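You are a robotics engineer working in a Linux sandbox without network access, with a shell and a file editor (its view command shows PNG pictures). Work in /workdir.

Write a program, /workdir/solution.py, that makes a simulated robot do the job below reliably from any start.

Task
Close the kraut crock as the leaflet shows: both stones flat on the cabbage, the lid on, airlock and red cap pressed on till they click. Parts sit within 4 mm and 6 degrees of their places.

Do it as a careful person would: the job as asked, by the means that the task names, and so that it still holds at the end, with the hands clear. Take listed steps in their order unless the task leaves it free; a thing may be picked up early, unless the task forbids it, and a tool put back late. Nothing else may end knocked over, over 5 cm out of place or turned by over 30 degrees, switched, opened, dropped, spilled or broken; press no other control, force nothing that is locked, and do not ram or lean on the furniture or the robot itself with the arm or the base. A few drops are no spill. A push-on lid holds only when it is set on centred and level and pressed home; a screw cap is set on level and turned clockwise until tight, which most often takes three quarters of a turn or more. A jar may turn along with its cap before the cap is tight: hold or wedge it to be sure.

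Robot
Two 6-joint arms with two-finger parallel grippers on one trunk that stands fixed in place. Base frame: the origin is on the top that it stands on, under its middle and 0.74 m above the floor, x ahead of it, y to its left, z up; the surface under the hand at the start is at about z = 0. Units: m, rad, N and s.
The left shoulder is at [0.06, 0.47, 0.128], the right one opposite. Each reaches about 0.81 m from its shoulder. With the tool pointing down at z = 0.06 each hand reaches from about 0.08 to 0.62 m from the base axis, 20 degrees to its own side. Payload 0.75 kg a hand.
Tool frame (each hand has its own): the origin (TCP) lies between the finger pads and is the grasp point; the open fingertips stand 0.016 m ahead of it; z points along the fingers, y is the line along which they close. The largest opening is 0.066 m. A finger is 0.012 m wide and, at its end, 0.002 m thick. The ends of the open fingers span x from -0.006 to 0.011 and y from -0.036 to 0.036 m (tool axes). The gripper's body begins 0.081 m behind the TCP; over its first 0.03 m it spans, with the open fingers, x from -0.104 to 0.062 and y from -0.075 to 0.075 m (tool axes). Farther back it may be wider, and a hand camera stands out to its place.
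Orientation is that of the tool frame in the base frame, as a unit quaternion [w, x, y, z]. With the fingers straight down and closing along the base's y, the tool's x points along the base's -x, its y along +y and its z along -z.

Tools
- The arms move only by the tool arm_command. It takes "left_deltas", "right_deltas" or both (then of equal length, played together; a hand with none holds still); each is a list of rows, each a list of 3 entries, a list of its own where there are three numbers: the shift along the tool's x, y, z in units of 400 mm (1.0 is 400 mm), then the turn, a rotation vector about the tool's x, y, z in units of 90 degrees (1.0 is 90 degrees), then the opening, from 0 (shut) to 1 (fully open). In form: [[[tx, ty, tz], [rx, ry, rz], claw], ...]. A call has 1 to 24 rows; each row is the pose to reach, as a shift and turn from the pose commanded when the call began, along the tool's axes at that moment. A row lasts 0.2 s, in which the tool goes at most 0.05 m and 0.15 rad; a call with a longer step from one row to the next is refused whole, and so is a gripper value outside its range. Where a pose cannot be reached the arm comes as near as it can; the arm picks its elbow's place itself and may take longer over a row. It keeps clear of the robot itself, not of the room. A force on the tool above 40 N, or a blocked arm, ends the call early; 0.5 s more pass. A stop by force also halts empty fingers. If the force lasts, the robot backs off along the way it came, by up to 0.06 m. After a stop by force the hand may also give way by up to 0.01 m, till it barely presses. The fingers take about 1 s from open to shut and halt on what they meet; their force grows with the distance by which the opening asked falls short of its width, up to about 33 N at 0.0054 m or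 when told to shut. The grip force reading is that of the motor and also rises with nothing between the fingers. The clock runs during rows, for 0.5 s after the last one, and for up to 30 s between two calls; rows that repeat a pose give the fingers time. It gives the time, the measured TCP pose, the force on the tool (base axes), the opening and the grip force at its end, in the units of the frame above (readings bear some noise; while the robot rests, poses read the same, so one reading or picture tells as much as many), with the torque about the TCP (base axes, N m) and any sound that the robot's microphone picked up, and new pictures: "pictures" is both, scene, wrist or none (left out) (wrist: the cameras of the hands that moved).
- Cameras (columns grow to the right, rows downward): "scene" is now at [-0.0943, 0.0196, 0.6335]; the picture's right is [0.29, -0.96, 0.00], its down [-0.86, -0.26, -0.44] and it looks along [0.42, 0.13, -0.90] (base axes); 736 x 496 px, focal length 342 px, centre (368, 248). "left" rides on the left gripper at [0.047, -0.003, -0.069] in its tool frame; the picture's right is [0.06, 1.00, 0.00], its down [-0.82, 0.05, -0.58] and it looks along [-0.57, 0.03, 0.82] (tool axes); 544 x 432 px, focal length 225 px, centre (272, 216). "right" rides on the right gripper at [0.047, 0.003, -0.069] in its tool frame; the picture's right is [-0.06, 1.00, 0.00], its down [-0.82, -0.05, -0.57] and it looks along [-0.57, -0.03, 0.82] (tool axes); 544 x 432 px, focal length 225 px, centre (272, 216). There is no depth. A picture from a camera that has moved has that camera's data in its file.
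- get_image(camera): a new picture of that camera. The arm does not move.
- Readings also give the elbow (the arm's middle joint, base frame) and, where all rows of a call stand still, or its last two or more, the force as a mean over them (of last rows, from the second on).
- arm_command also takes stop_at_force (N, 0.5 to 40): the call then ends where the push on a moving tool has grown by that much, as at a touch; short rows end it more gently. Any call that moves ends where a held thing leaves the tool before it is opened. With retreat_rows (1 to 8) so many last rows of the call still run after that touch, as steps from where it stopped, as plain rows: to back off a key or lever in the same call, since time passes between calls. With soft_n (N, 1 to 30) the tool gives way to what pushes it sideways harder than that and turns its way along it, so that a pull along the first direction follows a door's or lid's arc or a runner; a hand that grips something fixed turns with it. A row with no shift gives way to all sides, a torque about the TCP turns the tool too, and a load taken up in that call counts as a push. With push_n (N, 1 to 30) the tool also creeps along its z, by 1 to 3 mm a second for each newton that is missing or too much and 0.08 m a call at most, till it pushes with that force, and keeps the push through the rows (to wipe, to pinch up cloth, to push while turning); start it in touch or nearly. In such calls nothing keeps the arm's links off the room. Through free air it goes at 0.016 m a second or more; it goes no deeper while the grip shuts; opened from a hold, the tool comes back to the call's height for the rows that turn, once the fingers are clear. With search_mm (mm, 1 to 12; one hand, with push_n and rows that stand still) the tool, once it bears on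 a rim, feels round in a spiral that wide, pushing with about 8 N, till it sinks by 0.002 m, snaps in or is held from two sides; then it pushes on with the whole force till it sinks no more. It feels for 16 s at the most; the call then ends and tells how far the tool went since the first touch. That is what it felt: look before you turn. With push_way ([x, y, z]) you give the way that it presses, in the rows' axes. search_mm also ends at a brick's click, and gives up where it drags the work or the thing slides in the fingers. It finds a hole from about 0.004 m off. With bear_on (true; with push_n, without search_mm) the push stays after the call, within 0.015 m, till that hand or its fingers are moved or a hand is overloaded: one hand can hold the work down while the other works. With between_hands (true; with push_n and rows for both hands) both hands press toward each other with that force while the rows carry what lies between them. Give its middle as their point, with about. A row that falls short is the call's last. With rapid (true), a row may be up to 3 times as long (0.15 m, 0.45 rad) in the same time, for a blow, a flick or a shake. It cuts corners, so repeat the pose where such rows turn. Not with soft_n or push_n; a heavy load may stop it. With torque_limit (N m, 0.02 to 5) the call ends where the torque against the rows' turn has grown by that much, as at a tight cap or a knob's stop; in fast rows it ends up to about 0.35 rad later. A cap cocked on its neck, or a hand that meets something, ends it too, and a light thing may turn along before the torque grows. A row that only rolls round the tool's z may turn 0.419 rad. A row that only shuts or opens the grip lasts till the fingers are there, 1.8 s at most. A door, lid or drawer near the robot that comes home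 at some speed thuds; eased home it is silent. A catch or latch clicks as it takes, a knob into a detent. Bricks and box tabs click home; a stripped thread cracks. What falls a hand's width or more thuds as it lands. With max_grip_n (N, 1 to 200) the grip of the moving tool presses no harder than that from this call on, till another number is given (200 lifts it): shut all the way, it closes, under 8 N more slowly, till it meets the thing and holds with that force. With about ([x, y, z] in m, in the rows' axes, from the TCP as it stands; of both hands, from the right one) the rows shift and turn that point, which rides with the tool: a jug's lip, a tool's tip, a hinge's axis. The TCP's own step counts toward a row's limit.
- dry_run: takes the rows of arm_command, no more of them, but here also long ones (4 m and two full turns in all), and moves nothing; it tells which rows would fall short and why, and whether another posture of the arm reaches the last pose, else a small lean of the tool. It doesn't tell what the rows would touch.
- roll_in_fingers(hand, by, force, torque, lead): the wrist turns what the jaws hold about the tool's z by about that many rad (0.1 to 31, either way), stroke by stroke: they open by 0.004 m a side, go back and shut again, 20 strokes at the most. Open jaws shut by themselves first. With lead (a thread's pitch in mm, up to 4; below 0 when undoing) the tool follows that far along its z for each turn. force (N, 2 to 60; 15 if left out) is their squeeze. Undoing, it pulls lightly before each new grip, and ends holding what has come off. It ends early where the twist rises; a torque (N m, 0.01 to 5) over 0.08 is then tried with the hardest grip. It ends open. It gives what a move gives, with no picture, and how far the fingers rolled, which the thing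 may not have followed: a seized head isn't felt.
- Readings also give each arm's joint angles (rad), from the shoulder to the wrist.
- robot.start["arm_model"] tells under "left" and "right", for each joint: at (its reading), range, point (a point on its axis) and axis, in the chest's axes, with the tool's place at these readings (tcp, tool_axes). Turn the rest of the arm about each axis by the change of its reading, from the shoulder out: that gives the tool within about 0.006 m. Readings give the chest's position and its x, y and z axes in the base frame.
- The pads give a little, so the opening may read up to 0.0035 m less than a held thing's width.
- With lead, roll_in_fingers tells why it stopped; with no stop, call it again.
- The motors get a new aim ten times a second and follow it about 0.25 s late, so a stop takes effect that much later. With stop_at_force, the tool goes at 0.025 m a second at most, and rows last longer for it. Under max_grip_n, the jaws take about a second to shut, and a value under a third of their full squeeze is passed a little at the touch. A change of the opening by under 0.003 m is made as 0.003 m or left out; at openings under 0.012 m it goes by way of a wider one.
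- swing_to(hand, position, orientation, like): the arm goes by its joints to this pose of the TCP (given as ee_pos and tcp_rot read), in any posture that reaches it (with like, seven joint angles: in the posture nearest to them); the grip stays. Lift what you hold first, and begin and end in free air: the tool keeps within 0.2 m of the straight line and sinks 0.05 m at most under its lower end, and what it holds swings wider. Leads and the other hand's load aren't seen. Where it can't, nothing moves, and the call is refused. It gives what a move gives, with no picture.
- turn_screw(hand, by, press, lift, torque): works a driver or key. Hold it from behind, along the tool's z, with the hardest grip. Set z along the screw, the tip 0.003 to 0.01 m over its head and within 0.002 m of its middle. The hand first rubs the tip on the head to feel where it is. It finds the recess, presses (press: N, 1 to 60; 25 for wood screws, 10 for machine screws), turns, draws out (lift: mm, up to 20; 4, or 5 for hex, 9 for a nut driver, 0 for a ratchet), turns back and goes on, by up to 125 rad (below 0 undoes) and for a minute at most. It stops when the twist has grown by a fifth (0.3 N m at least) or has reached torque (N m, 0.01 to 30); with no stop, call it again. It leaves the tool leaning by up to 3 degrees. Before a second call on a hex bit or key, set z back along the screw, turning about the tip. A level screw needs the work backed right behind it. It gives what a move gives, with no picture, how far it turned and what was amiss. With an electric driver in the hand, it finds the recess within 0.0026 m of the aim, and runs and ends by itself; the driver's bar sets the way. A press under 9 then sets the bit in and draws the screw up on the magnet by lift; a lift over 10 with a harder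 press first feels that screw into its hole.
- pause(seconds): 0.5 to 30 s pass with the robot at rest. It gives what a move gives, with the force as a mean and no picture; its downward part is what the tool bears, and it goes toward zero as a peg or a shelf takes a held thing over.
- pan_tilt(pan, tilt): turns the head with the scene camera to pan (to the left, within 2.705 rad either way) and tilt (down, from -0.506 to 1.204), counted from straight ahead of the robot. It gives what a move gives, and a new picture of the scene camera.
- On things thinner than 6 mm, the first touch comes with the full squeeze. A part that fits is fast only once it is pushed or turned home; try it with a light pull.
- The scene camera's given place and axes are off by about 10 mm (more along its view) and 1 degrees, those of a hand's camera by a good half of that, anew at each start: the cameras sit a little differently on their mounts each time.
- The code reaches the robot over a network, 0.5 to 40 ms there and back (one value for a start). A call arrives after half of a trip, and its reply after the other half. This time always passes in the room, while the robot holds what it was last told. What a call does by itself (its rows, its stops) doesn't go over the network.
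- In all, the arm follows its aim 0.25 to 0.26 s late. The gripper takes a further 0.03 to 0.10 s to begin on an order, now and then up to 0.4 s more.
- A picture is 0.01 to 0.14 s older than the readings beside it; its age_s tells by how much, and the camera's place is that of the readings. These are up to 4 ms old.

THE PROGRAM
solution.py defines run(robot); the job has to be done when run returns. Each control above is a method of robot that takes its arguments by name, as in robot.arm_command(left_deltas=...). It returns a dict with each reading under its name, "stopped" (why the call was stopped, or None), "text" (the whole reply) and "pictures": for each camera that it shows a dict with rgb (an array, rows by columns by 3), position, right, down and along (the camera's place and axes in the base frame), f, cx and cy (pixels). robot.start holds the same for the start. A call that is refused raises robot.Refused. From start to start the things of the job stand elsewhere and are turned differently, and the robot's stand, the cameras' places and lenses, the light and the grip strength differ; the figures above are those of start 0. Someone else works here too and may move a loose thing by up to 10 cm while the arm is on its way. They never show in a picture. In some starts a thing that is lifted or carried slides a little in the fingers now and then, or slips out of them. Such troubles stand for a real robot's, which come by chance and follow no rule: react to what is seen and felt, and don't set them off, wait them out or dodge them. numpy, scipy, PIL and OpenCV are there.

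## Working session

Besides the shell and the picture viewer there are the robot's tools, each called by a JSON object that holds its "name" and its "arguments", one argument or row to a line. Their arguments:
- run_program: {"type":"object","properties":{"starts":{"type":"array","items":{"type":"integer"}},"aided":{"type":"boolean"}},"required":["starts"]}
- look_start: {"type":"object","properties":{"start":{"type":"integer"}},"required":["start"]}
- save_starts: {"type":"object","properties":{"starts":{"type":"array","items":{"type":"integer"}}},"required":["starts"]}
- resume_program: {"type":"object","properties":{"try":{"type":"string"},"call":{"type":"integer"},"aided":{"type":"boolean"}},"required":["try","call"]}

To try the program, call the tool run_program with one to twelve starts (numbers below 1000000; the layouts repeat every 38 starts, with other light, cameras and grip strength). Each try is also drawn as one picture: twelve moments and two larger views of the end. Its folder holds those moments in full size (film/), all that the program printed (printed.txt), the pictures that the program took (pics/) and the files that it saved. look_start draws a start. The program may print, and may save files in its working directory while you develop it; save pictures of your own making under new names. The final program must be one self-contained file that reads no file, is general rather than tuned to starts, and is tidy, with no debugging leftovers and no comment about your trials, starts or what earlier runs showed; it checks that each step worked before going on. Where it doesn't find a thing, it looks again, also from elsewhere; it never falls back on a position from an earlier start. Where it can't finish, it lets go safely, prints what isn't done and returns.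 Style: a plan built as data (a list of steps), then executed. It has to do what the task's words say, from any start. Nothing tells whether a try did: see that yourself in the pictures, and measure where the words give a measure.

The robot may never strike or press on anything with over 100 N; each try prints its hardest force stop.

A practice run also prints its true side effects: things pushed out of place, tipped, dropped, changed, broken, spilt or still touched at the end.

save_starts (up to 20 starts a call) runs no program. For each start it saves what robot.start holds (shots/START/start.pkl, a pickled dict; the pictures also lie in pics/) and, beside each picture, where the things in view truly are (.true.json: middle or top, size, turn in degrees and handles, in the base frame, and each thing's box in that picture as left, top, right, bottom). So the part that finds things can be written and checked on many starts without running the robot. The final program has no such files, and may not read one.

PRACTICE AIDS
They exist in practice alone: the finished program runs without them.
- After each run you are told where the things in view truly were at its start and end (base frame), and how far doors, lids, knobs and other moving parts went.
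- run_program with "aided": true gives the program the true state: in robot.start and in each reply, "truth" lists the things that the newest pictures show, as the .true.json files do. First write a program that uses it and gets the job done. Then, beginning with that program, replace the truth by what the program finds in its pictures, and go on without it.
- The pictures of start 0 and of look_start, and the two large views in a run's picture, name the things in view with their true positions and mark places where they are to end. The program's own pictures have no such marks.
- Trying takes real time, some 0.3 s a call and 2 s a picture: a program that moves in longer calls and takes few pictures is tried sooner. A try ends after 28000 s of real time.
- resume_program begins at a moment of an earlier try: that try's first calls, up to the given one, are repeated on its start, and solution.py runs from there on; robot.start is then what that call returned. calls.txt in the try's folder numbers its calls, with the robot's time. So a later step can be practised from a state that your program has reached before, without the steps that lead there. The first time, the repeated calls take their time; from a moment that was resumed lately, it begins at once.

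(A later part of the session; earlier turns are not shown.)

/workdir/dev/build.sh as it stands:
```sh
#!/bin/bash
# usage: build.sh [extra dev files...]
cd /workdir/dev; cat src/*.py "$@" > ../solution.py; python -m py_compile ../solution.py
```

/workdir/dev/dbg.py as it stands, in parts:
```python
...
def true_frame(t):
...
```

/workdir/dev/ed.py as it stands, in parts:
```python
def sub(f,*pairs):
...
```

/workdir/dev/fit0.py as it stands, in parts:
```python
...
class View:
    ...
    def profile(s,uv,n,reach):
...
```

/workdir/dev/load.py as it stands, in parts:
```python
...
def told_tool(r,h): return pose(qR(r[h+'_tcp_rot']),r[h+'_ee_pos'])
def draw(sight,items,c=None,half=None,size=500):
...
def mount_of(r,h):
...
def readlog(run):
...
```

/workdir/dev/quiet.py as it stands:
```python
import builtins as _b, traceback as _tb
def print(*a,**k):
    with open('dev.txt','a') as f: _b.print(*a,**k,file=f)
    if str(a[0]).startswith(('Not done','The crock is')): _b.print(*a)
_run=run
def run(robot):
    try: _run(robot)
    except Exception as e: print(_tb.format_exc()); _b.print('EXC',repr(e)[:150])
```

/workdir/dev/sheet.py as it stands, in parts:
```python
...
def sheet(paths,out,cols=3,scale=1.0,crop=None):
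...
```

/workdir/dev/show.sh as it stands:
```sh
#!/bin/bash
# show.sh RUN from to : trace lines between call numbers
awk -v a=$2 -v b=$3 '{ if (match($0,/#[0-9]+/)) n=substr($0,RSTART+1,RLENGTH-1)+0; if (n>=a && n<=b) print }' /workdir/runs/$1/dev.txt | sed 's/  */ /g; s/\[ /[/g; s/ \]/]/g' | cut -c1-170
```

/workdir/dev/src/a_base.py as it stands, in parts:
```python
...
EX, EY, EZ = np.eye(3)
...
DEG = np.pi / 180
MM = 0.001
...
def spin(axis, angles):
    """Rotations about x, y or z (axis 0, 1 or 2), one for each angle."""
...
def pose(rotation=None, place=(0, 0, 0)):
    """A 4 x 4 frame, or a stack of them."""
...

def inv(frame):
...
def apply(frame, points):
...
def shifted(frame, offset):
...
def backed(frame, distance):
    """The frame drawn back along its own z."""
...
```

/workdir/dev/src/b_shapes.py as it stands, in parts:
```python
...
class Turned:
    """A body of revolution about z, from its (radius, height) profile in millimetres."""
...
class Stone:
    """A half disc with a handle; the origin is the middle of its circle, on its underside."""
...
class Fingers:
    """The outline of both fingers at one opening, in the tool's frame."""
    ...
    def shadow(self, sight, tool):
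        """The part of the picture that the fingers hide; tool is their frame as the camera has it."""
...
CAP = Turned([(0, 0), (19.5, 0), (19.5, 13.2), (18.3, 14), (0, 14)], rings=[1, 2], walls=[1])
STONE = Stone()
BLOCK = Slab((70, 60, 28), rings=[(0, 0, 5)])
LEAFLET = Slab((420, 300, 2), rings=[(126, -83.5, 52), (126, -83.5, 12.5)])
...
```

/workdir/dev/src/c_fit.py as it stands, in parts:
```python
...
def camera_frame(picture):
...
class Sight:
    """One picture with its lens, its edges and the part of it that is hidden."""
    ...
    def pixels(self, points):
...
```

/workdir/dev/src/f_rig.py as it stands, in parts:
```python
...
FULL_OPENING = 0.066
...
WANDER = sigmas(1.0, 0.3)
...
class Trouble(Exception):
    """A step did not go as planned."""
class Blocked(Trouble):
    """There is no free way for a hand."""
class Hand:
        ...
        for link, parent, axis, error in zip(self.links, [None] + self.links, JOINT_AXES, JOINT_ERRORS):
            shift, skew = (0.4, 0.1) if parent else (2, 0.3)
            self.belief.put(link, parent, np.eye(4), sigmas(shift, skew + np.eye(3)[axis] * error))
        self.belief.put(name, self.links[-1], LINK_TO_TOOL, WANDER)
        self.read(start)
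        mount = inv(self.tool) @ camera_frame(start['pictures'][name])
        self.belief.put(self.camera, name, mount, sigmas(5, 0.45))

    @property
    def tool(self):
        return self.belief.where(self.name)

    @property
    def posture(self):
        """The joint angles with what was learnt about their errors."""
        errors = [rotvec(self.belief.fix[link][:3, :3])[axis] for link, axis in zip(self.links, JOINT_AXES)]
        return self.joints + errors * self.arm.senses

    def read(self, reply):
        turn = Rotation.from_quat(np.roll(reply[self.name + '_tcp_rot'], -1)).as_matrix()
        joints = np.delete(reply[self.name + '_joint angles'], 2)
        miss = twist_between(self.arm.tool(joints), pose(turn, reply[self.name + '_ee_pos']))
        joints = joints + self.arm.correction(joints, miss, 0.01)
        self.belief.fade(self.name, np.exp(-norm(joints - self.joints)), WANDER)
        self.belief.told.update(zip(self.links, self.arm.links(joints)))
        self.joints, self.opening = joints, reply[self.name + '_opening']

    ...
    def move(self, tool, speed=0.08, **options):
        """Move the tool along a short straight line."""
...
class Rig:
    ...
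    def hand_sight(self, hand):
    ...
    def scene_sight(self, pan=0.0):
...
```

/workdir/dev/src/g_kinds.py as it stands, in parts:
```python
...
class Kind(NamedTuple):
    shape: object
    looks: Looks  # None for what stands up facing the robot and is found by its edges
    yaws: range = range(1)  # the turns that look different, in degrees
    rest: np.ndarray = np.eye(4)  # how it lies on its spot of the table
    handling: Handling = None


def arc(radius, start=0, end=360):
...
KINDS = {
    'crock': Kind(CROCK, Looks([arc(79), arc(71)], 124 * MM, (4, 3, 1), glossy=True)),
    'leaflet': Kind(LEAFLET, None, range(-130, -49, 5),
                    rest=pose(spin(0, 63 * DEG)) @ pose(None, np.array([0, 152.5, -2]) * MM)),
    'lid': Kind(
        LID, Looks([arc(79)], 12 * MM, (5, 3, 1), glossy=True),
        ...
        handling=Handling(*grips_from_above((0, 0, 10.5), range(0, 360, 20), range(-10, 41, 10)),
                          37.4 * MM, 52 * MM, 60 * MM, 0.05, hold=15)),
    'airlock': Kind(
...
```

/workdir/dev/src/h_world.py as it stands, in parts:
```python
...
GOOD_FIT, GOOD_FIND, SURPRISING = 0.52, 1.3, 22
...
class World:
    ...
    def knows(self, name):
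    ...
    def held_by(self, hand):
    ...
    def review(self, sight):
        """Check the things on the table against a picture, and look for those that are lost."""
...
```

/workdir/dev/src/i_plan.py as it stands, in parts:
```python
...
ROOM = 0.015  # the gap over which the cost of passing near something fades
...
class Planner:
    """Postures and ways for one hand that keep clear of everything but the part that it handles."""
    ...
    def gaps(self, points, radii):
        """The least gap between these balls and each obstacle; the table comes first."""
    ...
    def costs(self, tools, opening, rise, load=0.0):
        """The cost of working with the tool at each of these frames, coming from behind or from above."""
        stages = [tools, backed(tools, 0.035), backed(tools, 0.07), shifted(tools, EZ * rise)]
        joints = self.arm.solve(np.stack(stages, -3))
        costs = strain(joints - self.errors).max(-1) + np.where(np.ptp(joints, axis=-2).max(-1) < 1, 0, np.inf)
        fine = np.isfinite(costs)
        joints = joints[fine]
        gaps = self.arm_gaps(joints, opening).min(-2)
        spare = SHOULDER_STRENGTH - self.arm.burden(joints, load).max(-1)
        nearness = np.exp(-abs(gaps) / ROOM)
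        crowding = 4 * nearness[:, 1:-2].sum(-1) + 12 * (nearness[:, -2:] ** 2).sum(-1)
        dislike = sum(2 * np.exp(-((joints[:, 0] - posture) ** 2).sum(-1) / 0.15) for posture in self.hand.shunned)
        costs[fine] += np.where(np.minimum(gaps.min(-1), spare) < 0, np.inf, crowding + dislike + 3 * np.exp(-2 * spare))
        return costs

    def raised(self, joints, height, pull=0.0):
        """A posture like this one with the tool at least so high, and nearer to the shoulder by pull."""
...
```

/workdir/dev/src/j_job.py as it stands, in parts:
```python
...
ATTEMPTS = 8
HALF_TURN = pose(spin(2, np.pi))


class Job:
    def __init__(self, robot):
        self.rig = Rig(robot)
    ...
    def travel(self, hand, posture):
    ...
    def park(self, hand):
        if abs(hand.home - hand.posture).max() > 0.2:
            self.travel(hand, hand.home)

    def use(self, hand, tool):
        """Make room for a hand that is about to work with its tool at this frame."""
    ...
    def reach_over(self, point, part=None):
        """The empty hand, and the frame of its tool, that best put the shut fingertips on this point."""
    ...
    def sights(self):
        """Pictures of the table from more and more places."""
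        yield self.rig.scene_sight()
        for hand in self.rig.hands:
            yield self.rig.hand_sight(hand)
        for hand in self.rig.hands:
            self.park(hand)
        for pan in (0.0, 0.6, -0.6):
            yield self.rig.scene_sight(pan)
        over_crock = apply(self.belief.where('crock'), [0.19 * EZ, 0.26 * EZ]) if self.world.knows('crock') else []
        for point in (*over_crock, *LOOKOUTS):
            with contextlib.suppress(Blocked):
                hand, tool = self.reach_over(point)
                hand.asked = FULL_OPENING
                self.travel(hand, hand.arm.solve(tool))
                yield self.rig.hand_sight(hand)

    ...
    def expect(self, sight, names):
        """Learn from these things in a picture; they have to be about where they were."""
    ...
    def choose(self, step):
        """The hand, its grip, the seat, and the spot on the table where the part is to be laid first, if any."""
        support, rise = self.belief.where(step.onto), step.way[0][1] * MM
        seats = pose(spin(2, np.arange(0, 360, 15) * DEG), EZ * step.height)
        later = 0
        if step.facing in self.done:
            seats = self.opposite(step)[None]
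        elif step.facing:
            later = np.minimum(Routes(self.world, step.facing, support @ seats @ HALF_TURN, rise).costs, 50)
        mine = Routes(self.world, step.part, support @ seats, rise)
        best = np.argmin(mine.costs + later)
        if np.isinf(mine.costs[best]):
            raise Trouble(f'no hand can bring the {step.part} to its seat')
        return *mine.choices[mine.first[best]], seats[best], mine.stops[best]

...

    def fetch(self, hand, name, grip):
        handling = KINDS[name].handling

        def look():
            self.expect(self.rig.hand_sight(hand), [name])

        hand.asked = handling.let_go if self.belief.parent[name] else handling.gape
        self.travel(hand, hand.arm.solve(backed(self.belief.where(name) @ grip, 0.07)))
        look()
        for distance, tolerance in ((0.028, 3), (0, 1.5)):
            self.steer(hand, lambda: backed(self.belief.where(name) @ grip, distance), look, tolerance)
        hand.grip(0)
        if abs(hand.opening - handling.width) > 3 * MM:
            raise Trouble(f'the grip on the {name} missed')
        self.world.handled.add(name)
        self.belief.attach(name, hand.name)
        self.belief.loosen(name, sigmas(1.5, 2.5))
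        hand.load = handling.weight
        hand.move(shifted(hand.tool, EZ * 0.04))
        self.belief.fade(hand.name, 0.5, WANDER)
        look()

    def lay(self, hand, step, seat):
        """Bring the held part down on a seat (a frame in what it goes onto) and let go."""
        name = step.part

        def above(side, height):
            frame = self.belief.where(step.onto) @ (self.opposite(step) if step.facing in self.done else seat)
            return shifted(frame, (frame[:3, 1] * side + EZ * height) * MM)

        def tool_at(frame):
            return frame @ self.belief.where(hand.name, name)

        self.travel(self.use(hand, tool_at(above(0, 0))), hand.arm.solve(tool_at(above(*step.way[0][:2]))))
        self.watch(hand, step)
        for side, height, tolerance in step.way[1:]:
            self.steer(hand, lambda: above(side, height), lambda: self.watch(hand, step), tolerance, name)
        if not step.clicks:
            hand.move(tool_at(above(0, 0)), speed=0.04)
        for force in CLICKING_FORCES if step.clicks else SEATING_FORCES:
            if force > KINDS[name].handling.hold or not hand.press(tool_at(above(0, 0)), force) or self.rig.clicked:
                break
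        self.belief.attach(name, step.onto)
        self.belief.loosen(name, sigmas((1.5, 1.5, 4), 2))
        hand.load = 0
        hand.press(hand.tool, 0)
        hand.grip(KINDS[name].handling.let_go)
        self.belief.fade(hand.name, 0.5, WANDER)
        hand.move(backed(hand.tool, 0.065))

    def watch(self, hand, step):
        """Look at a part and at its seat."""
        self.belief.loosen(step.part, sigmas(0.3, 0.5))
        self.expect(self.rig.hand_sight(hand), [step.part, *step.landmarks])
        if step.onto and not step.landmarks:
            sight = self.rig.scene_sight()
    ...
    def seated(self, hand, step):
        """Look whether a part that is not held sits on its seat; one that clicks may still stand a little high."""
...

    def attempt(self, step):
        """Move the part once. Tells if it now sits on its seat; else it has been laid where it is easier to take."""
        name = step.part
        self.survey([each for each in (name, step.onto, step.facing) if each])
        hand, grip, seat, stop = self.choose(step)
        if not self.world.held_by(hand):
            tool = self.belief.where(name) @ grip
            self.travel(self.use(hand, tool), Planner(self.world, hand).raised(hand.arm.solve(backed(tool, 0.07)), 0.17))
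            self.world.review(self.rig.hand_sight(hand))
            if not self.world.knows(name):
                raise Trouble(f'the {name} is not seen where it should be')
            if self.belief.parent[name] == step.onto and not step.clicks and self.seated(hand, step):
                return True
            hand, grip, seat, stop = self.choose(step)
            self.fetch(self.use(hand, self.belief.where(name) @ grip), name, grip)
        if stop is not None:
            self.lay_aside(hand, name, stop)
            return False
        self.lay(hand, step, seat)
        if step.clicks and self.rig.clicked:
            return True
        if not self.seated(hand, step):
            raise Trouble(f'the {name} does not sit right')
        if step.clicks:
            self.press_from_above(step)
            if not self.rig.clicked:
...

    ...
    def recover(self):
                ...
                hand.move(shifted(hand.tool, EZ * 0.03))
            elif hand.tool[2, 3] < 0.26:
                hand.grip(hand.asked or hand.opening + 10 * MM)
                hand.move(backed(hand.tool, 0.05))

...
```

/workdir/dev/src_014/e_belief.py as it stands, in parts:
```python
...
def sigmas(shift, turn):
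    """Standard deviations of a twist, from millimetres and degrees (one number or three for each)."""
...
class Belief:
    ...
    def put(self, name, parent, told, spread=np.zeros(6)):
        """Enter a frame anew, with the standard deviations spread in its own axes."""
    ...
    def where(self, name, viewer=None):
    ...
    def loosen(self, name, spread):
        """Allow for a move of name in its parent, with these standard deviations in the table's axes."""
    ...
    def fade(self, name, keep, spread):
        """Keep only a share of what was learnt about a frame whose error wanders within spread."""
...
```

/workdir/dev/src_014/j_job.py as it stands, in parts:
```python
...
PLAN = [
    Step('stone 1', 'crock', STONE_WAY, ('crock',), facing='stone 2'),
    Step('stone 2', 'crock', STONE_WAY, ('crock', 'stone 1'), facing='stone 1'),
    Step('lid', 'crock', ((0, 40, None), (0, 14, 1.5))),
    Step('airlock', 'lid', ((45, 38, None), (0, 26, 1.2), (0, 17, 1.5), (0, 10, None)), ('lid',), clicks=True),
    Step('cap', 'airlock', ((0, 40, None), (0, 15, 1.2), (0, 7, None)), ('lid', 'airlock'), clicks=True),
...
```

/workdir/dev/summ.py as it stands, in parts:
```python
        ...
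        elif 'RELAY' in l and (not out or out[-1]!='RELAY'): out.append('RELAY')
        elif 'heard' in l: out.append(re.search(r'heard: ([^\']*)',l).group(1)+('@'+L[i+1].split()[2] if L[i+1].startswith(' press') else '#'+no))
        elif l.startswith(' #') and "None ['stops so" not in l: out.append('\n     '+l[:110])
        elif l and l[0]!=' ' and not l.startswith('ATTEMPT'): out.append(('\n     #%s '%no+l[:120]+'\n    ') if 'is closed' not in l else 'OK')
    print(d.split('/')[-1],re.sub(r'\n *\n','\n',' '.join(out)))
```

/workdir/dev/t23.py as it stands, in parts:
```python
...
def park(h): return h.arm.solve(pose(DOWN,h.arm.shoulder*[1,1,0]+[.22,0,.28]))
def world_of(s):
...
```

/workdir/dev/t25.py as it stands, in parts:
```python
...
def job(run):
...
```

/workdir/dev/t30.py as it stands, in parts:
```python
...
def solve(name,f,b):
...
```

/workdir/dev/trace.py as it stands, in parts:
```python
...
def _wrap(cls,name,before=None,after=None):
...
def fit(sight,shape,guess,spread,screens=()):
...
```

```bash
cd /workdir/dev; python - <<'E'
from ed import sub
sub('src/b_shapes.py','''STONE = Stone()
''','''CAP_HOLLOW = Turned([(0, 0), (19.5, 0), (19.5, 14), (16.4, 14), (16.4, 4), (0, 4)], rings=[3, 4])  # upside down
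STONE = Stone()
''')
sub('src/i_plan.py','''        nearness = np.exp(-abs(gaps) / ROOM)
        crowding = 4 * nearness[:, 1:-2].sum(-1) + 12 * (nearness[:, -2:] ** 2).sum(-1)
''','''        nearness = np.exp(-gaps / ROOM)
        crowding = 4 * nearness[:, 1:-2].sum(-1) + 12 * (nearness[:, -2:] ** 2).sum(-1)
''',
'''        costs[fine] += np.where(np.minimum(gaps.min(-1), spare) < 0, np.inf, crowding + dislike + 3 * np.exp(-2 * spare))
''','''        barred = (gaps[:, :-2].min(-1) < 0) | (gaps.min(-1) < -10 * MM) | (spare < 0)
        costs[fine] += np.where(barred, np.inf, crowding + dislike + 3 * np.exp(-2 * spare))
''')
sub('src/j_job.py',
'''    def fetch(self, hand, name, grip):
        handling = KINDS[name].handling

        def look():
            self.expect(self.rig.hand_sight(hand), [name])

''','''    def seize(self, hand, name, grip):
        handling = KINDS[name].handling

        def look():
            self.expect(self.rig.hand_sight(hand), [name])

''',
'''        hand.load = handling.weight
        hand.move(shifted(hand.tool, EZ * 0.04))
        self.belief.fade(hand.name, 0.5, WANDER)
        look()
''','''        hand.load = handling.weight

    def fetch(self, hand, name, grip):
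        self.seize(self.use(hand, self.belief.where(name) @ grip), name, grip)
        hand.move(shifted(hand.tool, EZ * 0.04))
        self.belief.fade(hand.name, 0.5, WANDER)
        self.expect(self.rig.hand_sight(hand), [name])

    def upside_down(self, hand, name):
        """Look whether a held part shows the hand its hollow side."""
        if not KINDS[name].hollow:
            return False
        sight = self.rig.hand_sight(hand)
        self.expect(sight, [name])
        spread = np.diag(sigmas(0.3, 1) ** 2)
        return fit(sight, KINDS[name].hollow, self.belief.where(name, hand.camera), spread).quality > GOOD_FIT

    def turn_over(self, giver, name):
        """Let the other hand take a round part from its far side."""
        taker = next(hand for hand in self.rig.hands if hand is not giver)
        handling, held = KINDS[name].handling, self.belief.where(giver.name, name)
        flip = pose(spin(0, np.pi), EZ * KINDS[name].shape.profile[:, 1].max())
        grips = handling.grips[(abs((flip @ handling.grips)[:, :3, 1] @ held[:3, 1]) < 0.2) & (handling.awkward < 0.5)]
        own, taking = Planner(self.world, giver, name), Planner(self.world, taker, name)
        costs = own.costs(MEETINGS @ held, FULL_OPENING, 0)[:, None] \\
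            + taking.costs(MEETINGS[:, None] @ flip @ grips, FULL_OPENING, 0)
        meeting, grip = np.unravel_index(costs.argmin(), costs.shape)
        self.travel(self.use(giver, MEETINGS[meeting] @ held), giver.arm.solve(MEETINGS[meeting] @ held))
        self.expect(self.rig.hand_sight(giver), [name])
        self.belief.loosen(name, sigmas(7, 4))
        self.seize(taker, name, flip @ grips[grip])
        self.belief.put(name, taker.name, self.belief.where(name, taker.name) @ flip, sigmas(2, 4))
        giver.load = 0
        giver.grip(FULL_OPENING)
        giver.move(backed(giver.tool, 0.07))
        self.park(giver)
        self.expect(self.rig.hand_sight(taker), [name])
''',
'''        hand, grip, seat, stop = self.choose(step)
        if not self.world.held_by(hand):
            tool = self.belief.where(name) @ grip
            self.travel(self.use(hand, tool), Planner(self.world, hand).raised(hand.arm.solve(backed(tool, 0.07)), 0.17))
            self.world.review(self.rig.hand_sight(hand))
            if not self.world.knows(name):
                raise Trouble(f'the {name} is not seen where it should be')
            if self.belief.parent[name] == step.onto and not step.clicks and self.seated(hand, step):
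                return True
            hand, grip, seat, stop = self.choose(step)
            self.fetch(self.use(hand, self.belief.where(name) @ grip), name, grip)
''','''        if name not in map(self.world.held_by, self.rig.hands):
            hand = self.inspect(step)
            if self.belief.parent[name] == step.onto and not step.clicks and self.seated(hand, step):
                return True
        hand, grip, seat, stop = self.choose(step)
        if not self.world.held_by(hand):
            self.fetch(hand, name, grip)
        if self.upside_down(hand, name):
            self.turn_over(hand, name)
            return False
''',
'''    def attempt(self, step):
        """Move the part once. Tells if it now sits on its seat; else it has been laid where it is easier to take."""
''','''    def inspect(self, step):
        """Have a close look at a part with the hand that is likely to take it."""
        try:
            hand, grip, _, _ = self.choose(step)
            tool = self.belief.where(step.part) @ grip
        except Blocked:
            hand, tool = self.reach_over(self.belief.where(step.part)[:3, 3] + EZ * 0.13)
        lookout = Planner(self.world, hand).raised(hand.arm.solve(backed(tool, 0.07)), 0.17)
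        self.travel(self.use(hand, tool), lookout)
        self.world.review(self.rig.hand_sight(hand))
        if not self.world.knows(step.part):
            raise Trouble(f'the {step.part} is not seen where it should be')
        return hand

    def attempt(self, step):
        """Move the part once. Tells if it now sits on its seat; else it has only been made easier to bring there."""
''',
'''raise Trouble(f'no hand can bring''','''raise Blocked(f'no hand can bring''',
'''HALF_TURN = pose(spin(2, np.pi))
''','''HALF_TURN = pose(spin(2, np.pi))
MEETINGS = np.array([pose(spin(0, side * slope * DEG) @ spin(2, roll * DEG), (x, 0, z))
                     for side in (1, -1) for slope in (70, 90, 110) for roll in range(0, 360, 30)
                     for x in (0.2, 0.3, 0.4) for z in (0.22, 0.3, 0.38)])
''')
sub('src/g_kinds.py','''    handling: Handling = None
''','''    handling: Handling = None
    hollow: Turned = None  # the edges that it shows only when it is upside down
''','''0.05, hold=15)),''','''0.05, hold=15), hollow=CAP_HOLLOW),''')
open('trace.py','a').write("_wrap(Job,'upside_down',after=lambda x,r,j,h,n:n=='cap' and print('  hollow',r,'q%.2f'%_M[0][0].quality))\n")
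E
cat > t31.py <<'E'
from t23 import *
for s in (2,28,31):
  for gi in (1,5,40):
    w=world_of(s); giver,taker=w.rig.hands[::-1]; name='cap'; handling=KINDS[name].handling; held=handling.grips[gi]
    flip = pose(spin(0, np.pi), EZ * KINDS[name].shape.profile[:, 1].max()); t0=time.time()
    grips = handling.grips[(abs((flip @ handling.grips)[:, :3, 1] @ held[:3, 1]) < 0.2) & (handling.awkward < 0.5)]
    own, taking = Planner(w, giver, name), Planner(w, taker, name)
    costs = own.costs(MEETINGS @ held, FULL_OPENING, 0)[:, None]+ taking.costs(MEETINGS[:, None] @ flip @ grips, FULL_OPENING, 0)
    m, g = np.unravel_index(costs.argmin(), costs.shape); A=MEETINGS[m]@held; B=MEETINGS[m]@flip@grips[g]
    print(s,len(grips),costs.min().round(1),A[:3,3],A[:3,2],B[:3,2],giver.arm.solve(A).round(1),taker.arm.solve(B).round(1),round(time.time()-t0,1))
E
python t31.py | sed 's/  */ /g'; ./show.sh 016_start28 205 222 | cut -c1-130 | grep -v "see #"
```

```text
2 16 1.0 [ 0.402 -0.02 0.381] [ 0. 1. -0.] [ 0.117 -0.94 -0.321] [ 0.6 0.2 1.4 1.6 0.9 -0.6] [0.7 0.2 1.2 1. 0.8 1.7] 0.3
2 16 0.3 [ 0.3 -0.019 0.377] [-0. 0.94 -0.342] [ 0. -0.94 -0.342] [ 0.8 -0. 1.5 1. 0.8 2. ] [0.9 0. 1.5 1. 0.8 0.3] 0.2
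2 16 0.5 [ 0.3 -0.019 0.376] [-0. 0.985 -0.174] [-0. -0.94 -0.342] [ 0.8 -0. 1.7 1.4 0.8 1.7] [0.9 0. 1.5 1. 0.8 0.3] 0.2
28 16 1.0 [ 0.402 -0.02 0.381] [ 0. 1. -0.] [ 0.117 -0.94 -0.321] [ 0.6 0.2 1.4 1.6 0.9 -0.6] [0.7 0.2 1.2 1. 0.8 1.7] 0.3
28 16 0.3 [ 0.3 -0.019 0.377] [-0. 0.94 -0.342] [ 0. -0.94 -0.342] [ 0.8 -0. 1.5 1. 0.8 2. ] [0.9 0. 1.5 1. 0.8 0.3] 0.2
28 16 0.5 [ 0.3 -0.019 0.376] [-0. 0.985 -0.174] [-0. -0.94 -0.342] [ 0.8 -0. 1.7 1.4 0.8 1.7] [0.9 0. 1.5 1. 0.8 0.3] 0.2
31 16 1.0 [ 0.402 -0.02 0.381] [ 0. 1. -0.] [ 0.117 -0.94 -0.321] [ 0.6 0.2 1.4 1.6 0.9 -0.6] [0.7 0.2 1.2 1. 0.8 1.7] 0.2
31 16 0.3 [ 0.3 -0.019 0.377] [-0. 0.94 -0.342] [ 0. -0.94 -0.342] [ 0.8 -0. 1.5 1. 0.8 2. ] [0.9 0. 1.5 1. 0.8 0.3] 0.2
31 16 0.5 [ 0.3 -0.019 0.376] [-0. 0.985 -0.174] [-0. -0.94 -0.342] [ 0.8 -0. 1.7 1.4 0.8 1.7] [0.9 0. 1.5 1. 0.8 0.3] 0.2
 grip #206 0.0 -> 37.7 33.1
 move #207 r [183. -400.6 57.8] miss [0. -1.4 1. -0.2 -0.3 -0.] F [0.1 -0.1 -2.] o37.4
 #209 arm_command stopped in row 12 (right hand): the held thing left the tool; the commanded pose is now the measured one ['heard
cap: the right hand was stopped: stopped in row 12 (right hand): the held thing left the tool; the commanded pose is now the measu
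 grip #212 10.0 -> 10.0 0.0
 move #213 r [251.8 -275.2 256.8] miss [0.1 0.4 -0.4 0. -0.1 0.1] F [-1.5 -0.3 -1.5] o10.0
ATTEMPT cap #213 t 341.6 cpu 59
 find #214 s cap merit 1.81 q0.86 sh1.00 [166. -255. 7.]
 choose cap right tool z [-0.17, 0.0, -0.98] 
 travel #216 r [177.6 -254.8 170.6] [0.91, -0.3, 2.08, 0.21, 1.5, -2.17] miss [7. 0. 12. -3. -13. 5.]
 choose cap right tool z [-0.17, 0.0, -0.98] 
 travel #218 r [178.7 -255.4 89.4] [0.91, -0.19, 2.27, 0.22, 1.22, -2.21] miss [7. -2. 14. 4. -22. 3.]
 move #220 r [171.1 -255.3 47.4] miss [1.1 0.4 -0.7 -0.1 0.2 -0.] F [0.4 0.9 2.] o55.9
 move #222 r [166.3 -255.3 19.8] miss [0.1 -1.3 -0.6 -0.1 0.1 -0.] F [-0.5 -0.8 1.6] o55.9
```

```bash
cd /workdir/dev; python - <<'E'
from ed import sub
sub('src/j_job.py','''        for hand in self.rig.hands:
            name = self.world.held_by(hand)
            if name and hand.opening <''','''        for hand in sorted(self.rig.hands, key=lambda each: bool(self.world.held_by(each))):
            name = self.world.held_by(hand)
            if name and hand.opening <''',
'''            elif hand.tool[2, 3] < 0.26:
''','''            elif not hand.at_home:
''',
'''        if abs(hand.home - hand.posture).max() > 0.2:''','''        if not hand.at_home:''')
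sub('src/f_rig.py','''    def read(self, reply):''','''    @property
    def at_home(self):
        return abs(self.home - self.posture).max() < 0.2

    def read(self, reply):''')
E
cat > resume.py <<'E'

# ---- development only: take up a half-done state from the truth
_begin=Job.begin
def _begin2(job):
    _begin(job); rb=job.rig.robot; job.rig.scene_sight(); T=rb.truth; b=job.belief
    n=0 if T['crock lid']['centre'][2]<.1 else 3 if T['airlock']['centre'][2]<.15 else 4
    if n:
        b.put('crock',None,true_frame(T['kraut crock']),sigmas((8,8,0),0)); job.world.lost.discard('crock')
    for k,st in enumerate(PLAN[:n]):
        b.put(st.part,st.onto,pose(spin(2,k*np.pi),EZ*st.height),sigmas((.5,.5,0),0)); job.world.lost.discard(st.part); job.done.append(st.part)
Job.begin=_begin2
_co=Job.carry_out
Job.carry_out=lambda j,st:st.part in j.done or _co(j,st)
E
./build.sh dbg.py trace.py resume.py quiet.py
```

```text
(no output)
```

{"name": "resume_program", "arguments": {
  "try": "016_start28",
  "call": 213,
  "aided": true
}}

```text
start 28: the program ran to its end; ended at 342 s after 0 calls; force stops 0; side effects: none; picture: runs/017_start28/film.png
truly, at the start (base frame, m): kraut crock middle [0.304, -0.093, 0.063], turned -97.0 degrees; weight stone middle [0.184, 0.104, 0.017], turned -149.0 degrees; weight stone middle [0.221, 0.267, 0.017], turned 34.0 degrees; crock lid middle [0.396, -0.327, 0.02], turned -68.0 degrees; airlock middle [0.099, -0.26, 0.016], turned -106.0 degrees; airlock cap middle [0.173, -0.403, 0.007], turned -88.0 degrees; kraut crock leaflet middle [0.596, -0.102, 0.133], turned -80.0 degrees; drilled block middle [0.315, -0.486, 0.014], turned -83.0 degrees
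truly, at the end (base frame, m): kraut crock middle [0.304, -0.093, 0.063], turned -97.0 degrees; weight stone middle [0.268, -0.089, 0.089], turned 88.0 degrees; crock lid middle [0.306, -0.094, 0.137], turned 83.0 degrees; airlock middle [0.306, -0.094, 0.174], turned 2.0 degrees; airlock cap middle [0.162, -0.254, 0.007], turned -67.0 degrees; drilled block middle [0.315, -0.486, 0.014], turned -83.0 degrees; kraut crock leaflet middle [0.596, -0.102, 0.133], turned -80.0 degrees
EXC KeyError('left')
```

```bash
cd /workdir/dev; tail -5 ../runs/017_start28/dev.txt; cat >> resume.py <<'E'
_run1=run
def run(robot):
    robot.start['pictures']={c:robot.get_image(camera=c)['pictures'][c] for c in('left','right')}
    _run1(robot)
E
./build.sh dbg.py trace.py resume.py quiet.py
```

```text
  File "solution.py", line 702, in __init__
    mount = inv(self.tool) @ camera_frame(start['pictures'][name])
                                          ~~~~~~~~~~~~~~~~~^^^^^^
KeyError: 'left'
```

{"name": "resume_program", "arguments": {
  "try": "016_start28",
  "call": 213,
  "aided": true
}}

```text
start 28: the program ran to its end; ended at 506 s after 101 calls; force stops 0; side effects: none; picture: runs/018_start28/film.png
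truly, at the start (base frame, m): kraut crock middle [0.304, -0.093, 0.063], turned -97.0 degrees; weight stone middle [0.184, 0.104, 0.017], turned -149.0 degrees; weight stone middle [0.221, 0.267, 0.017], turned 34.0 degrees; crock lid middle [0.396, -0.327, 0.02], turned -68.0 degrees; airlock middle [0.099, -0.26, 0.016], turned -106.0 degrees; airlock cap middle [0.173, -0.403, 0.007], turned -88.0 degrees; kraut crock leaflet middle [0.596, -0.102, 0.133], turned -80.0 degrees; drilled block middle [0.315, -0.486, 0.014], turned -83.0 degrees
truly, at the end (base frame, m): kraut crock middle [0.304, -0.093, 0.063], turned -97.0 degrees; crock lid middle [0.305, -0.095, 0.137], turned 83.0 degrees; airlock middle [0.305, -0.095, 0.174], turned 2.0 degrees; airlock cap middle [0.305, -0.095, 0.209], turned 147.0 degrees; drilled block middle [0.315, -0.486, 0.014], turned -83.0 degrees
The crock is closed.
```

```bash
cd /workdir/dev; ./show.sh 018_start28 17 62 | cut -c1-135
```

```text
 see #17 r cap True q0.95 sh0.69 sur [0 0] [0.5 0.1 0.2 -0.1 0.7 0.8] true [162 -255 48] t180 err [8.3 -2.3 -0.4]
 see #18 r cap True q0.95 sh0.69 sur [0 0] [0. -0. 0. 0. 0. 0.] true [162 -255 48] t180 err [8.3 -2.3 -0.4]
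 hollow True q0.72
 travel #21 r [397.2 -19.5 379.] [0.6, 0.28, 1.28, 1.47, 1.11, 2.23] miss [-2. 8. -10. -7. -0. 1.]
 see #22 r cap True q0.79 sh0.68 sur [28 0] [-0.1 -0.2 -1.1 1.3 -0.7 -0.4] true [390 -3 378] t89 err [8.1 -4.4 3.3]
 travel #23 l [377.9 69.1 399.1] [0.68, -0.06, 1.55, 1.02, 0.7, 1.14] miss [-2. -3. -0. 6. -3. -1.]
 see #24 l cap True q0.70 sh1.00 sur [3 3] [5.4 0.6 -5.5 0.9 -2.7 -7.8] true [390 -3 378] t89 err [1.2 0.2 0.9]
 move #25 l [380.3 35.8 384.3] miss [0.1 0.1 1.2 0. -0.3 0.1] F [0.6 -0.7 2.2] o59.6
 see #26 l cap True q0.63 sh1.00 sur [3 3] [0.3 -0.1 -0.7 0.5 0.9 1.6] true [390 -3 378] t89 err [0.7 0.6 1.2]
 move #27 l [389.3 10.4 379.4] miss [-2. 0.5 -0.9 0.1 -0.1 0.1] F [-2.7 3.5 -2.8] o59.6
 see #28 l cap True q0.65 sh1.00 sur [3 3] [-0.1 -0. -0.7 0.2 0.7 1.] true [390 -3 378] t89 err [0.5 0.6 1.4]
 move #29 l [389.3 10.4 379.6] miss [-1.3 -1.6 -0.5 -0. 0. -0.3] F [-2.3 3. -2.8] o59.6
 see #30 l cap True q0.64 sh1.00 sur [1 1] [-0.2 0.1 -0.2 0.3 0.2 0.3] true [390 -3 378] t89 err [0.6 0.6 1.6]
 move #31 l [389.4 10.3 379.8] miss [-0.2 -0.8 -0.6 0.1 0.1 -0.1] F [0.9 -2.6 0.6] o59.6
 see #32 l cap True q0.62 sh1.00 sur [1 1] [0.1 -0.2 -0. -0.1 0.3 0.3] true [390 -3 378] t89 err [0.7 0.6 1.5]
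 grip #33 0.0 -> 37.7 33.2
 grip #34 66.0 -> 65.9 0.0
 move #35 r [400. -84. 388.5] miss [0.3 0.4 0.7 -0.3 0.2 -0.] F [3.1 2. 0.8] o65.9
 travel #37 r [279.8 -468.1 280.7] [-0.03, -0.45, 1.84, 0.07, 1.79, 0.04] miss [-3. 2. 3. -4. -4. -4.]
 see #38 l cap True q0.88 sh0.58 sur [0 0] [0.3 0.4 -1.1 0.6 0.5 0.7] true [389 -3 377] t89 err [0.8 1.4 2.3]
ATTEMPT cap #38 t 404.4 cpu 8
 see #39 s lid True q0.77 sh0.68 sur [2 2] [0.1 -0. -0. 1. 0.2 -0.1] true [306 -94 137] t0 err [4.3 -5.5 -0.5]
 see #39 s leaflet True q0.84 sh0.95 sur [13 13] [-0.2 -0.9 1. -2. 0.4 0.] true [596 -102 133] t0 err [14.2 -9.3 -0.]
 see #39 s block True q0.90 sh1.00 sur [0 0] [0.5 0. 0.9 1. -0.3 0.2] true [315 -486 14] t0 err [4.2 -0.6 0.]
 choose cap left tool z [0.3, -0.93, -0.2] RELAY [120. 100. 0.]
 see #40 l cap True q0.89 sh0.57 sur [0 0] [0. 0. -0.1 -0. 0.1 0.1] true [389 -3 377] t89 err [1.1 1.6 2.3]
 hollow False q0.37
 travel #42 l [121.1 99.1 56.8] [1.23, 0.24, 1.9, 0.4, 1.09, -1.91] miss [0. 9. 2. 0. -3. 3.]
 see #43 l cap True q0.95 sh0.60 sur [4 4] [0.1 0. 0.7 -1.4 0.2 0.4] true [122 102 45] t2 err [-1.6 -2.9 0.7]
 move #44 l [120.5 99.9 25.1] miss [0.3 -1.4 0.1 -0.4 0.2 -0.] F [0. -1. 1.6] o37.7
 see #45 l cap True q0.94 sh0.58 sur [0 0] [-0. 0. 0.1 -0.4 0. 0.1] true [122 102 13] t2 err [-1.7 -3.4 1.1]
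 move #46 l [120.5 99.8 18.1] miss [1.1 -1.3 1.8 -0.2 0.2 0.2] F [0.5 0.2 9.8] o37.7
 press #47 1 miss [1.1 -1.2 1.8 -0.3 0.1 0.2] F [1.3 -2.7 8.9] o37.7
 press #48 3 miss [1. -1.2 1.7 -0.4 0.1 0.3] F [1. -2.1 9.2] o37.7
 press #49 0 miss [0.1 0. 0.1 0. -0.1 -0.] F [-0.9 1.2 4.5] o37.7
 grip #50 60.0 -> 59.9 0.0
 move #51 l [143.5 101.5 81.1] miss [-1.9 0.9 -2.5 0.3 -0.2 -0.1] F [-1.2 1.4 -2.7] o59.9
ATTEMPT cap #51 t 430.9 cpu 12
 see #52 s lid True q0.77 sh0.68 sur [3 3] [0.2 -0.2 1.3 1.3 0.1 -0.1] true [306 -94 137] t0 err [4.5 -6.3 -0.5]
 see #52 s leaflet True q0.85 sh1.00 sur [10 10] [-0.2 -0.7 0.7 -1.7 0.4 0.] at [610.8 -112.2 133.]
 see #52 s cap True q0.89 sh1.00 sur [5 5] [3.3 -10. 16.4 0.3 0.9 0.5] true [123 103 7] t0 err [5. -7.7 0.]
 see #52 s block True q0.89 sh1.00 sur [0 0] [0.4 0.1 0.8 0.9 -0.4 0.2] true [315 -486 14] t0 err [5.2 3.3 0.]
 choose cap right tool z [0.06, 0.16, -0.98] 
 travel #54 l [279.4 470.1 279.2] [0.01, -0.45, 1.84, 0.01, 1.74, 0.03] miss [-3. 4. -6. 2. 5. -1.]
 travel #56 r [122.2 62.5 165.] [1.43, 0.53, 1.04, 0.02, 1.46, 0.28] miss [1. 17. -42. 2. 18. 3.]
 see #57 r cap True q0.89 sh1.00 sur [6 6] [6.5 4.6 4.8 -0.7 0.3 -0.5] true [123 103 7] t0 err [3.8 -7.2 0.]
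 choose cap right tool z [0.06, 0.16, -0.98] 
 travel #58 r [120.7 84.5 86.6] [1.45, 0.65, 1.09, 0.02, 1.27, 0.29] miss [-0. -1. -1. -2. -1. 6.]
 see #59 r cap True q0.95 sh1.00 sur [5 5] [0.8 0.9 1.5 1.6 -0.1 -0.3] true [123 103 7] t0 err [3.7 -5.2 0.]
 move #60 r [125.4 94. 47.4] miss [-1.4 0.3 2.1 0.1 0. 0.2] F [-1.2 -5.5 -1.3] o52.2
 see #61 r cap True q0.93 sh1.00 sur [2 2] [0.4 0.2 0.4 0.9 0.3 0.4] true [123 103 7] t0 err [3.9 -4.7 0.]
 move #62 r [127.2 99.2 19.8] miss [0.1 0.9 2.2 0.4 -0. 0.4] F [-0.8 -2. 1.2] o52.2
```

```bash
cd /workdir/dev; for d in ../runs/016_*; do grep -E "see #[0-9]+ s leaflet True" $d/dev.txt | tail -1 | sed 's/  */ /g' | cut -c1-90; done; cat > t32.py <<'E'
from load import *
obs=[];up=[]
for run,idx,dst in (('018_start28',[15,17],obs),('018_start28',[38,43],up),('016_start28',[226,279],obs),('014_start2',range(170,200),obs)):
    L=readlog(run)
    for i in idx:
      for j in (i,i+1) if run[:3]=='016' else (i,):
        r=L[j][2]
        for h in r['pictures']:
            o=[e[2][h+'_opening'] for e in L[:j+1] if h+'_opening' in e[2]] if h!='scene' else [0]
            if not .036<o[-1]<.039: continue
            si=Sight(r['pictures'][h]); g=inv(camera_frame(L[0][2]['pictures'][h]))@told_tool(L[0][2],h); g=mount_of(L[0][2],h) if L[0][2][h+'_opening']>.06 else g
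            si.hidden=Fingers(o[-1]).shadow(si,g)
            m=max((fit(si,CAP,g@inv(G),np.diag(sigmas(5,6)**2)) for G in KINDS['cap'].handling.grips[:5]),key=lambda m:m.quality)
            dst.append([si,m.frame]); print(run,j,round(m.quality,2),round(fit(si,CAP_HOLLOW,m.frame,np.diag(sigmas(.3,1)**2)).quality,2))
ims=[draw(si,[(CAP_HOLLOW,fr)],si.pixels(apply(fr,EZ*.007)),85,300) for si,fr in obs[:4]+up]
sheet(ims,'/tmp/s.png',3,1)
E
python t32.py
```

```text
 see #164 s leaflet True q0.77 sh0.85 sur [23 23] [-0.1 0.5 -0.9 -0. 0. 0.2] true [ 657 -1
 see #181 s leaflet True q0.75 sh0.75 sur [27 27] [ 0.3 0.3 -1.9 -0. -0. -0. ] true [581 7
 see #179 s leaflet True q0.89 sh1.00 sur [19 19] [-0.5 -0.7 -0.4 -2.6 0.8 -0.1] true [612
 see #143 s leaflet True q0.92 sh0.75 sur [16 16] [-1. -1.1 0.8 -2.2 0.7 -0.2] true [560 -
 see #173 s leaflet True q0.90 sh1.00 sur [14 14] [-0.3 -0.4 -1.5 -2.9 0.3 0.1] at [662.6 
 see #92 s leaflet True q0.87 sh0.89 sur [22 22] [ 0.2 -0.7 -0.9 -2.4 0. -0.5] true [563 1
 see #316 s leaflet True q0.86 sh0.75 sur [3 3] [-0.1 0.2 -1. -1. 0.4 0.2] true [ 596 -102
 see #142 s leaflet True q0.90 sh0.64 sur [16 16] [-0.1 -0.3 -1.2 -2.6 0.2 0.1] true [654 
 see #160 s leaflet True q0.87 sh1.00 sur [20 20] [ 0. -0.9 -0.2 -1.9 0.4 0.1] true [ 513 
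 see #241 s leaflet True q0.95 sh0.60 sur [22 22] [-0. -0.8 -1.1 -2.5 0.3 -0.2] true [639 
 see #142 s leaflet True q0.74 sh0.93 sur [28 28] [ 0.1 0.7 -1.3 -0. 0. 0.2] true [599 0 1
018_start28 17 0.93 0.75
018_start28 38 0.79 0.38
018_start28 43 0.87 0.3
016_start28 226 0.95 0.76
016_start28 280 0.91 0.8
014_start2 177 0.88 0.86
014_start2 180 0.94 0.89
014_start2 182 0.92 0.85
014_start2 184 0.92 0.87
014_start2 186 0.93 0.81
014_start2 188 0.93 0.85
```

View /tmp/s.png

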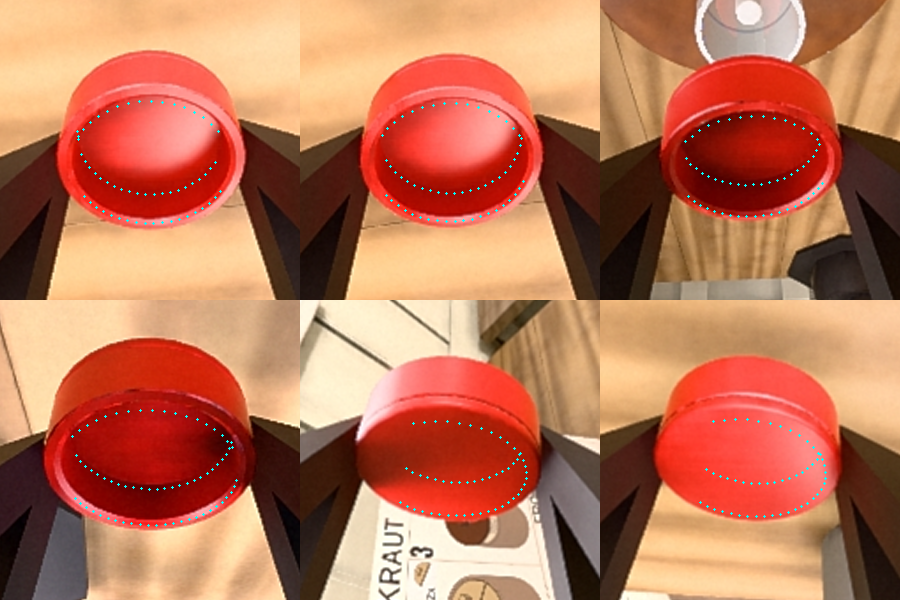

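```bash
cd /workdir/dev; sed -i 's/spin(0, 63 \* DEG)/spin(0, 60 * DEG)/' src/g_kinds.py; sed -i 's/spread).quality > GOOD_FIT$/spread).quality > GOOD_FIT + 0.06/' src/j_job.py; python - <<'E'
from ed import sub
sub('summ.py',"""        elif 'heard' in l""","""        elif l.startswith(' hollow'): out.append('h'+l.split('q')[1])
        elif 'would meet' in l: out.append('SELF#'+no)
        elif 'heard' in l""","l[:120]+","l[:90]+")
E
./build.sh dbg.py trace.py quiet.py
```

```text
(no output)
```

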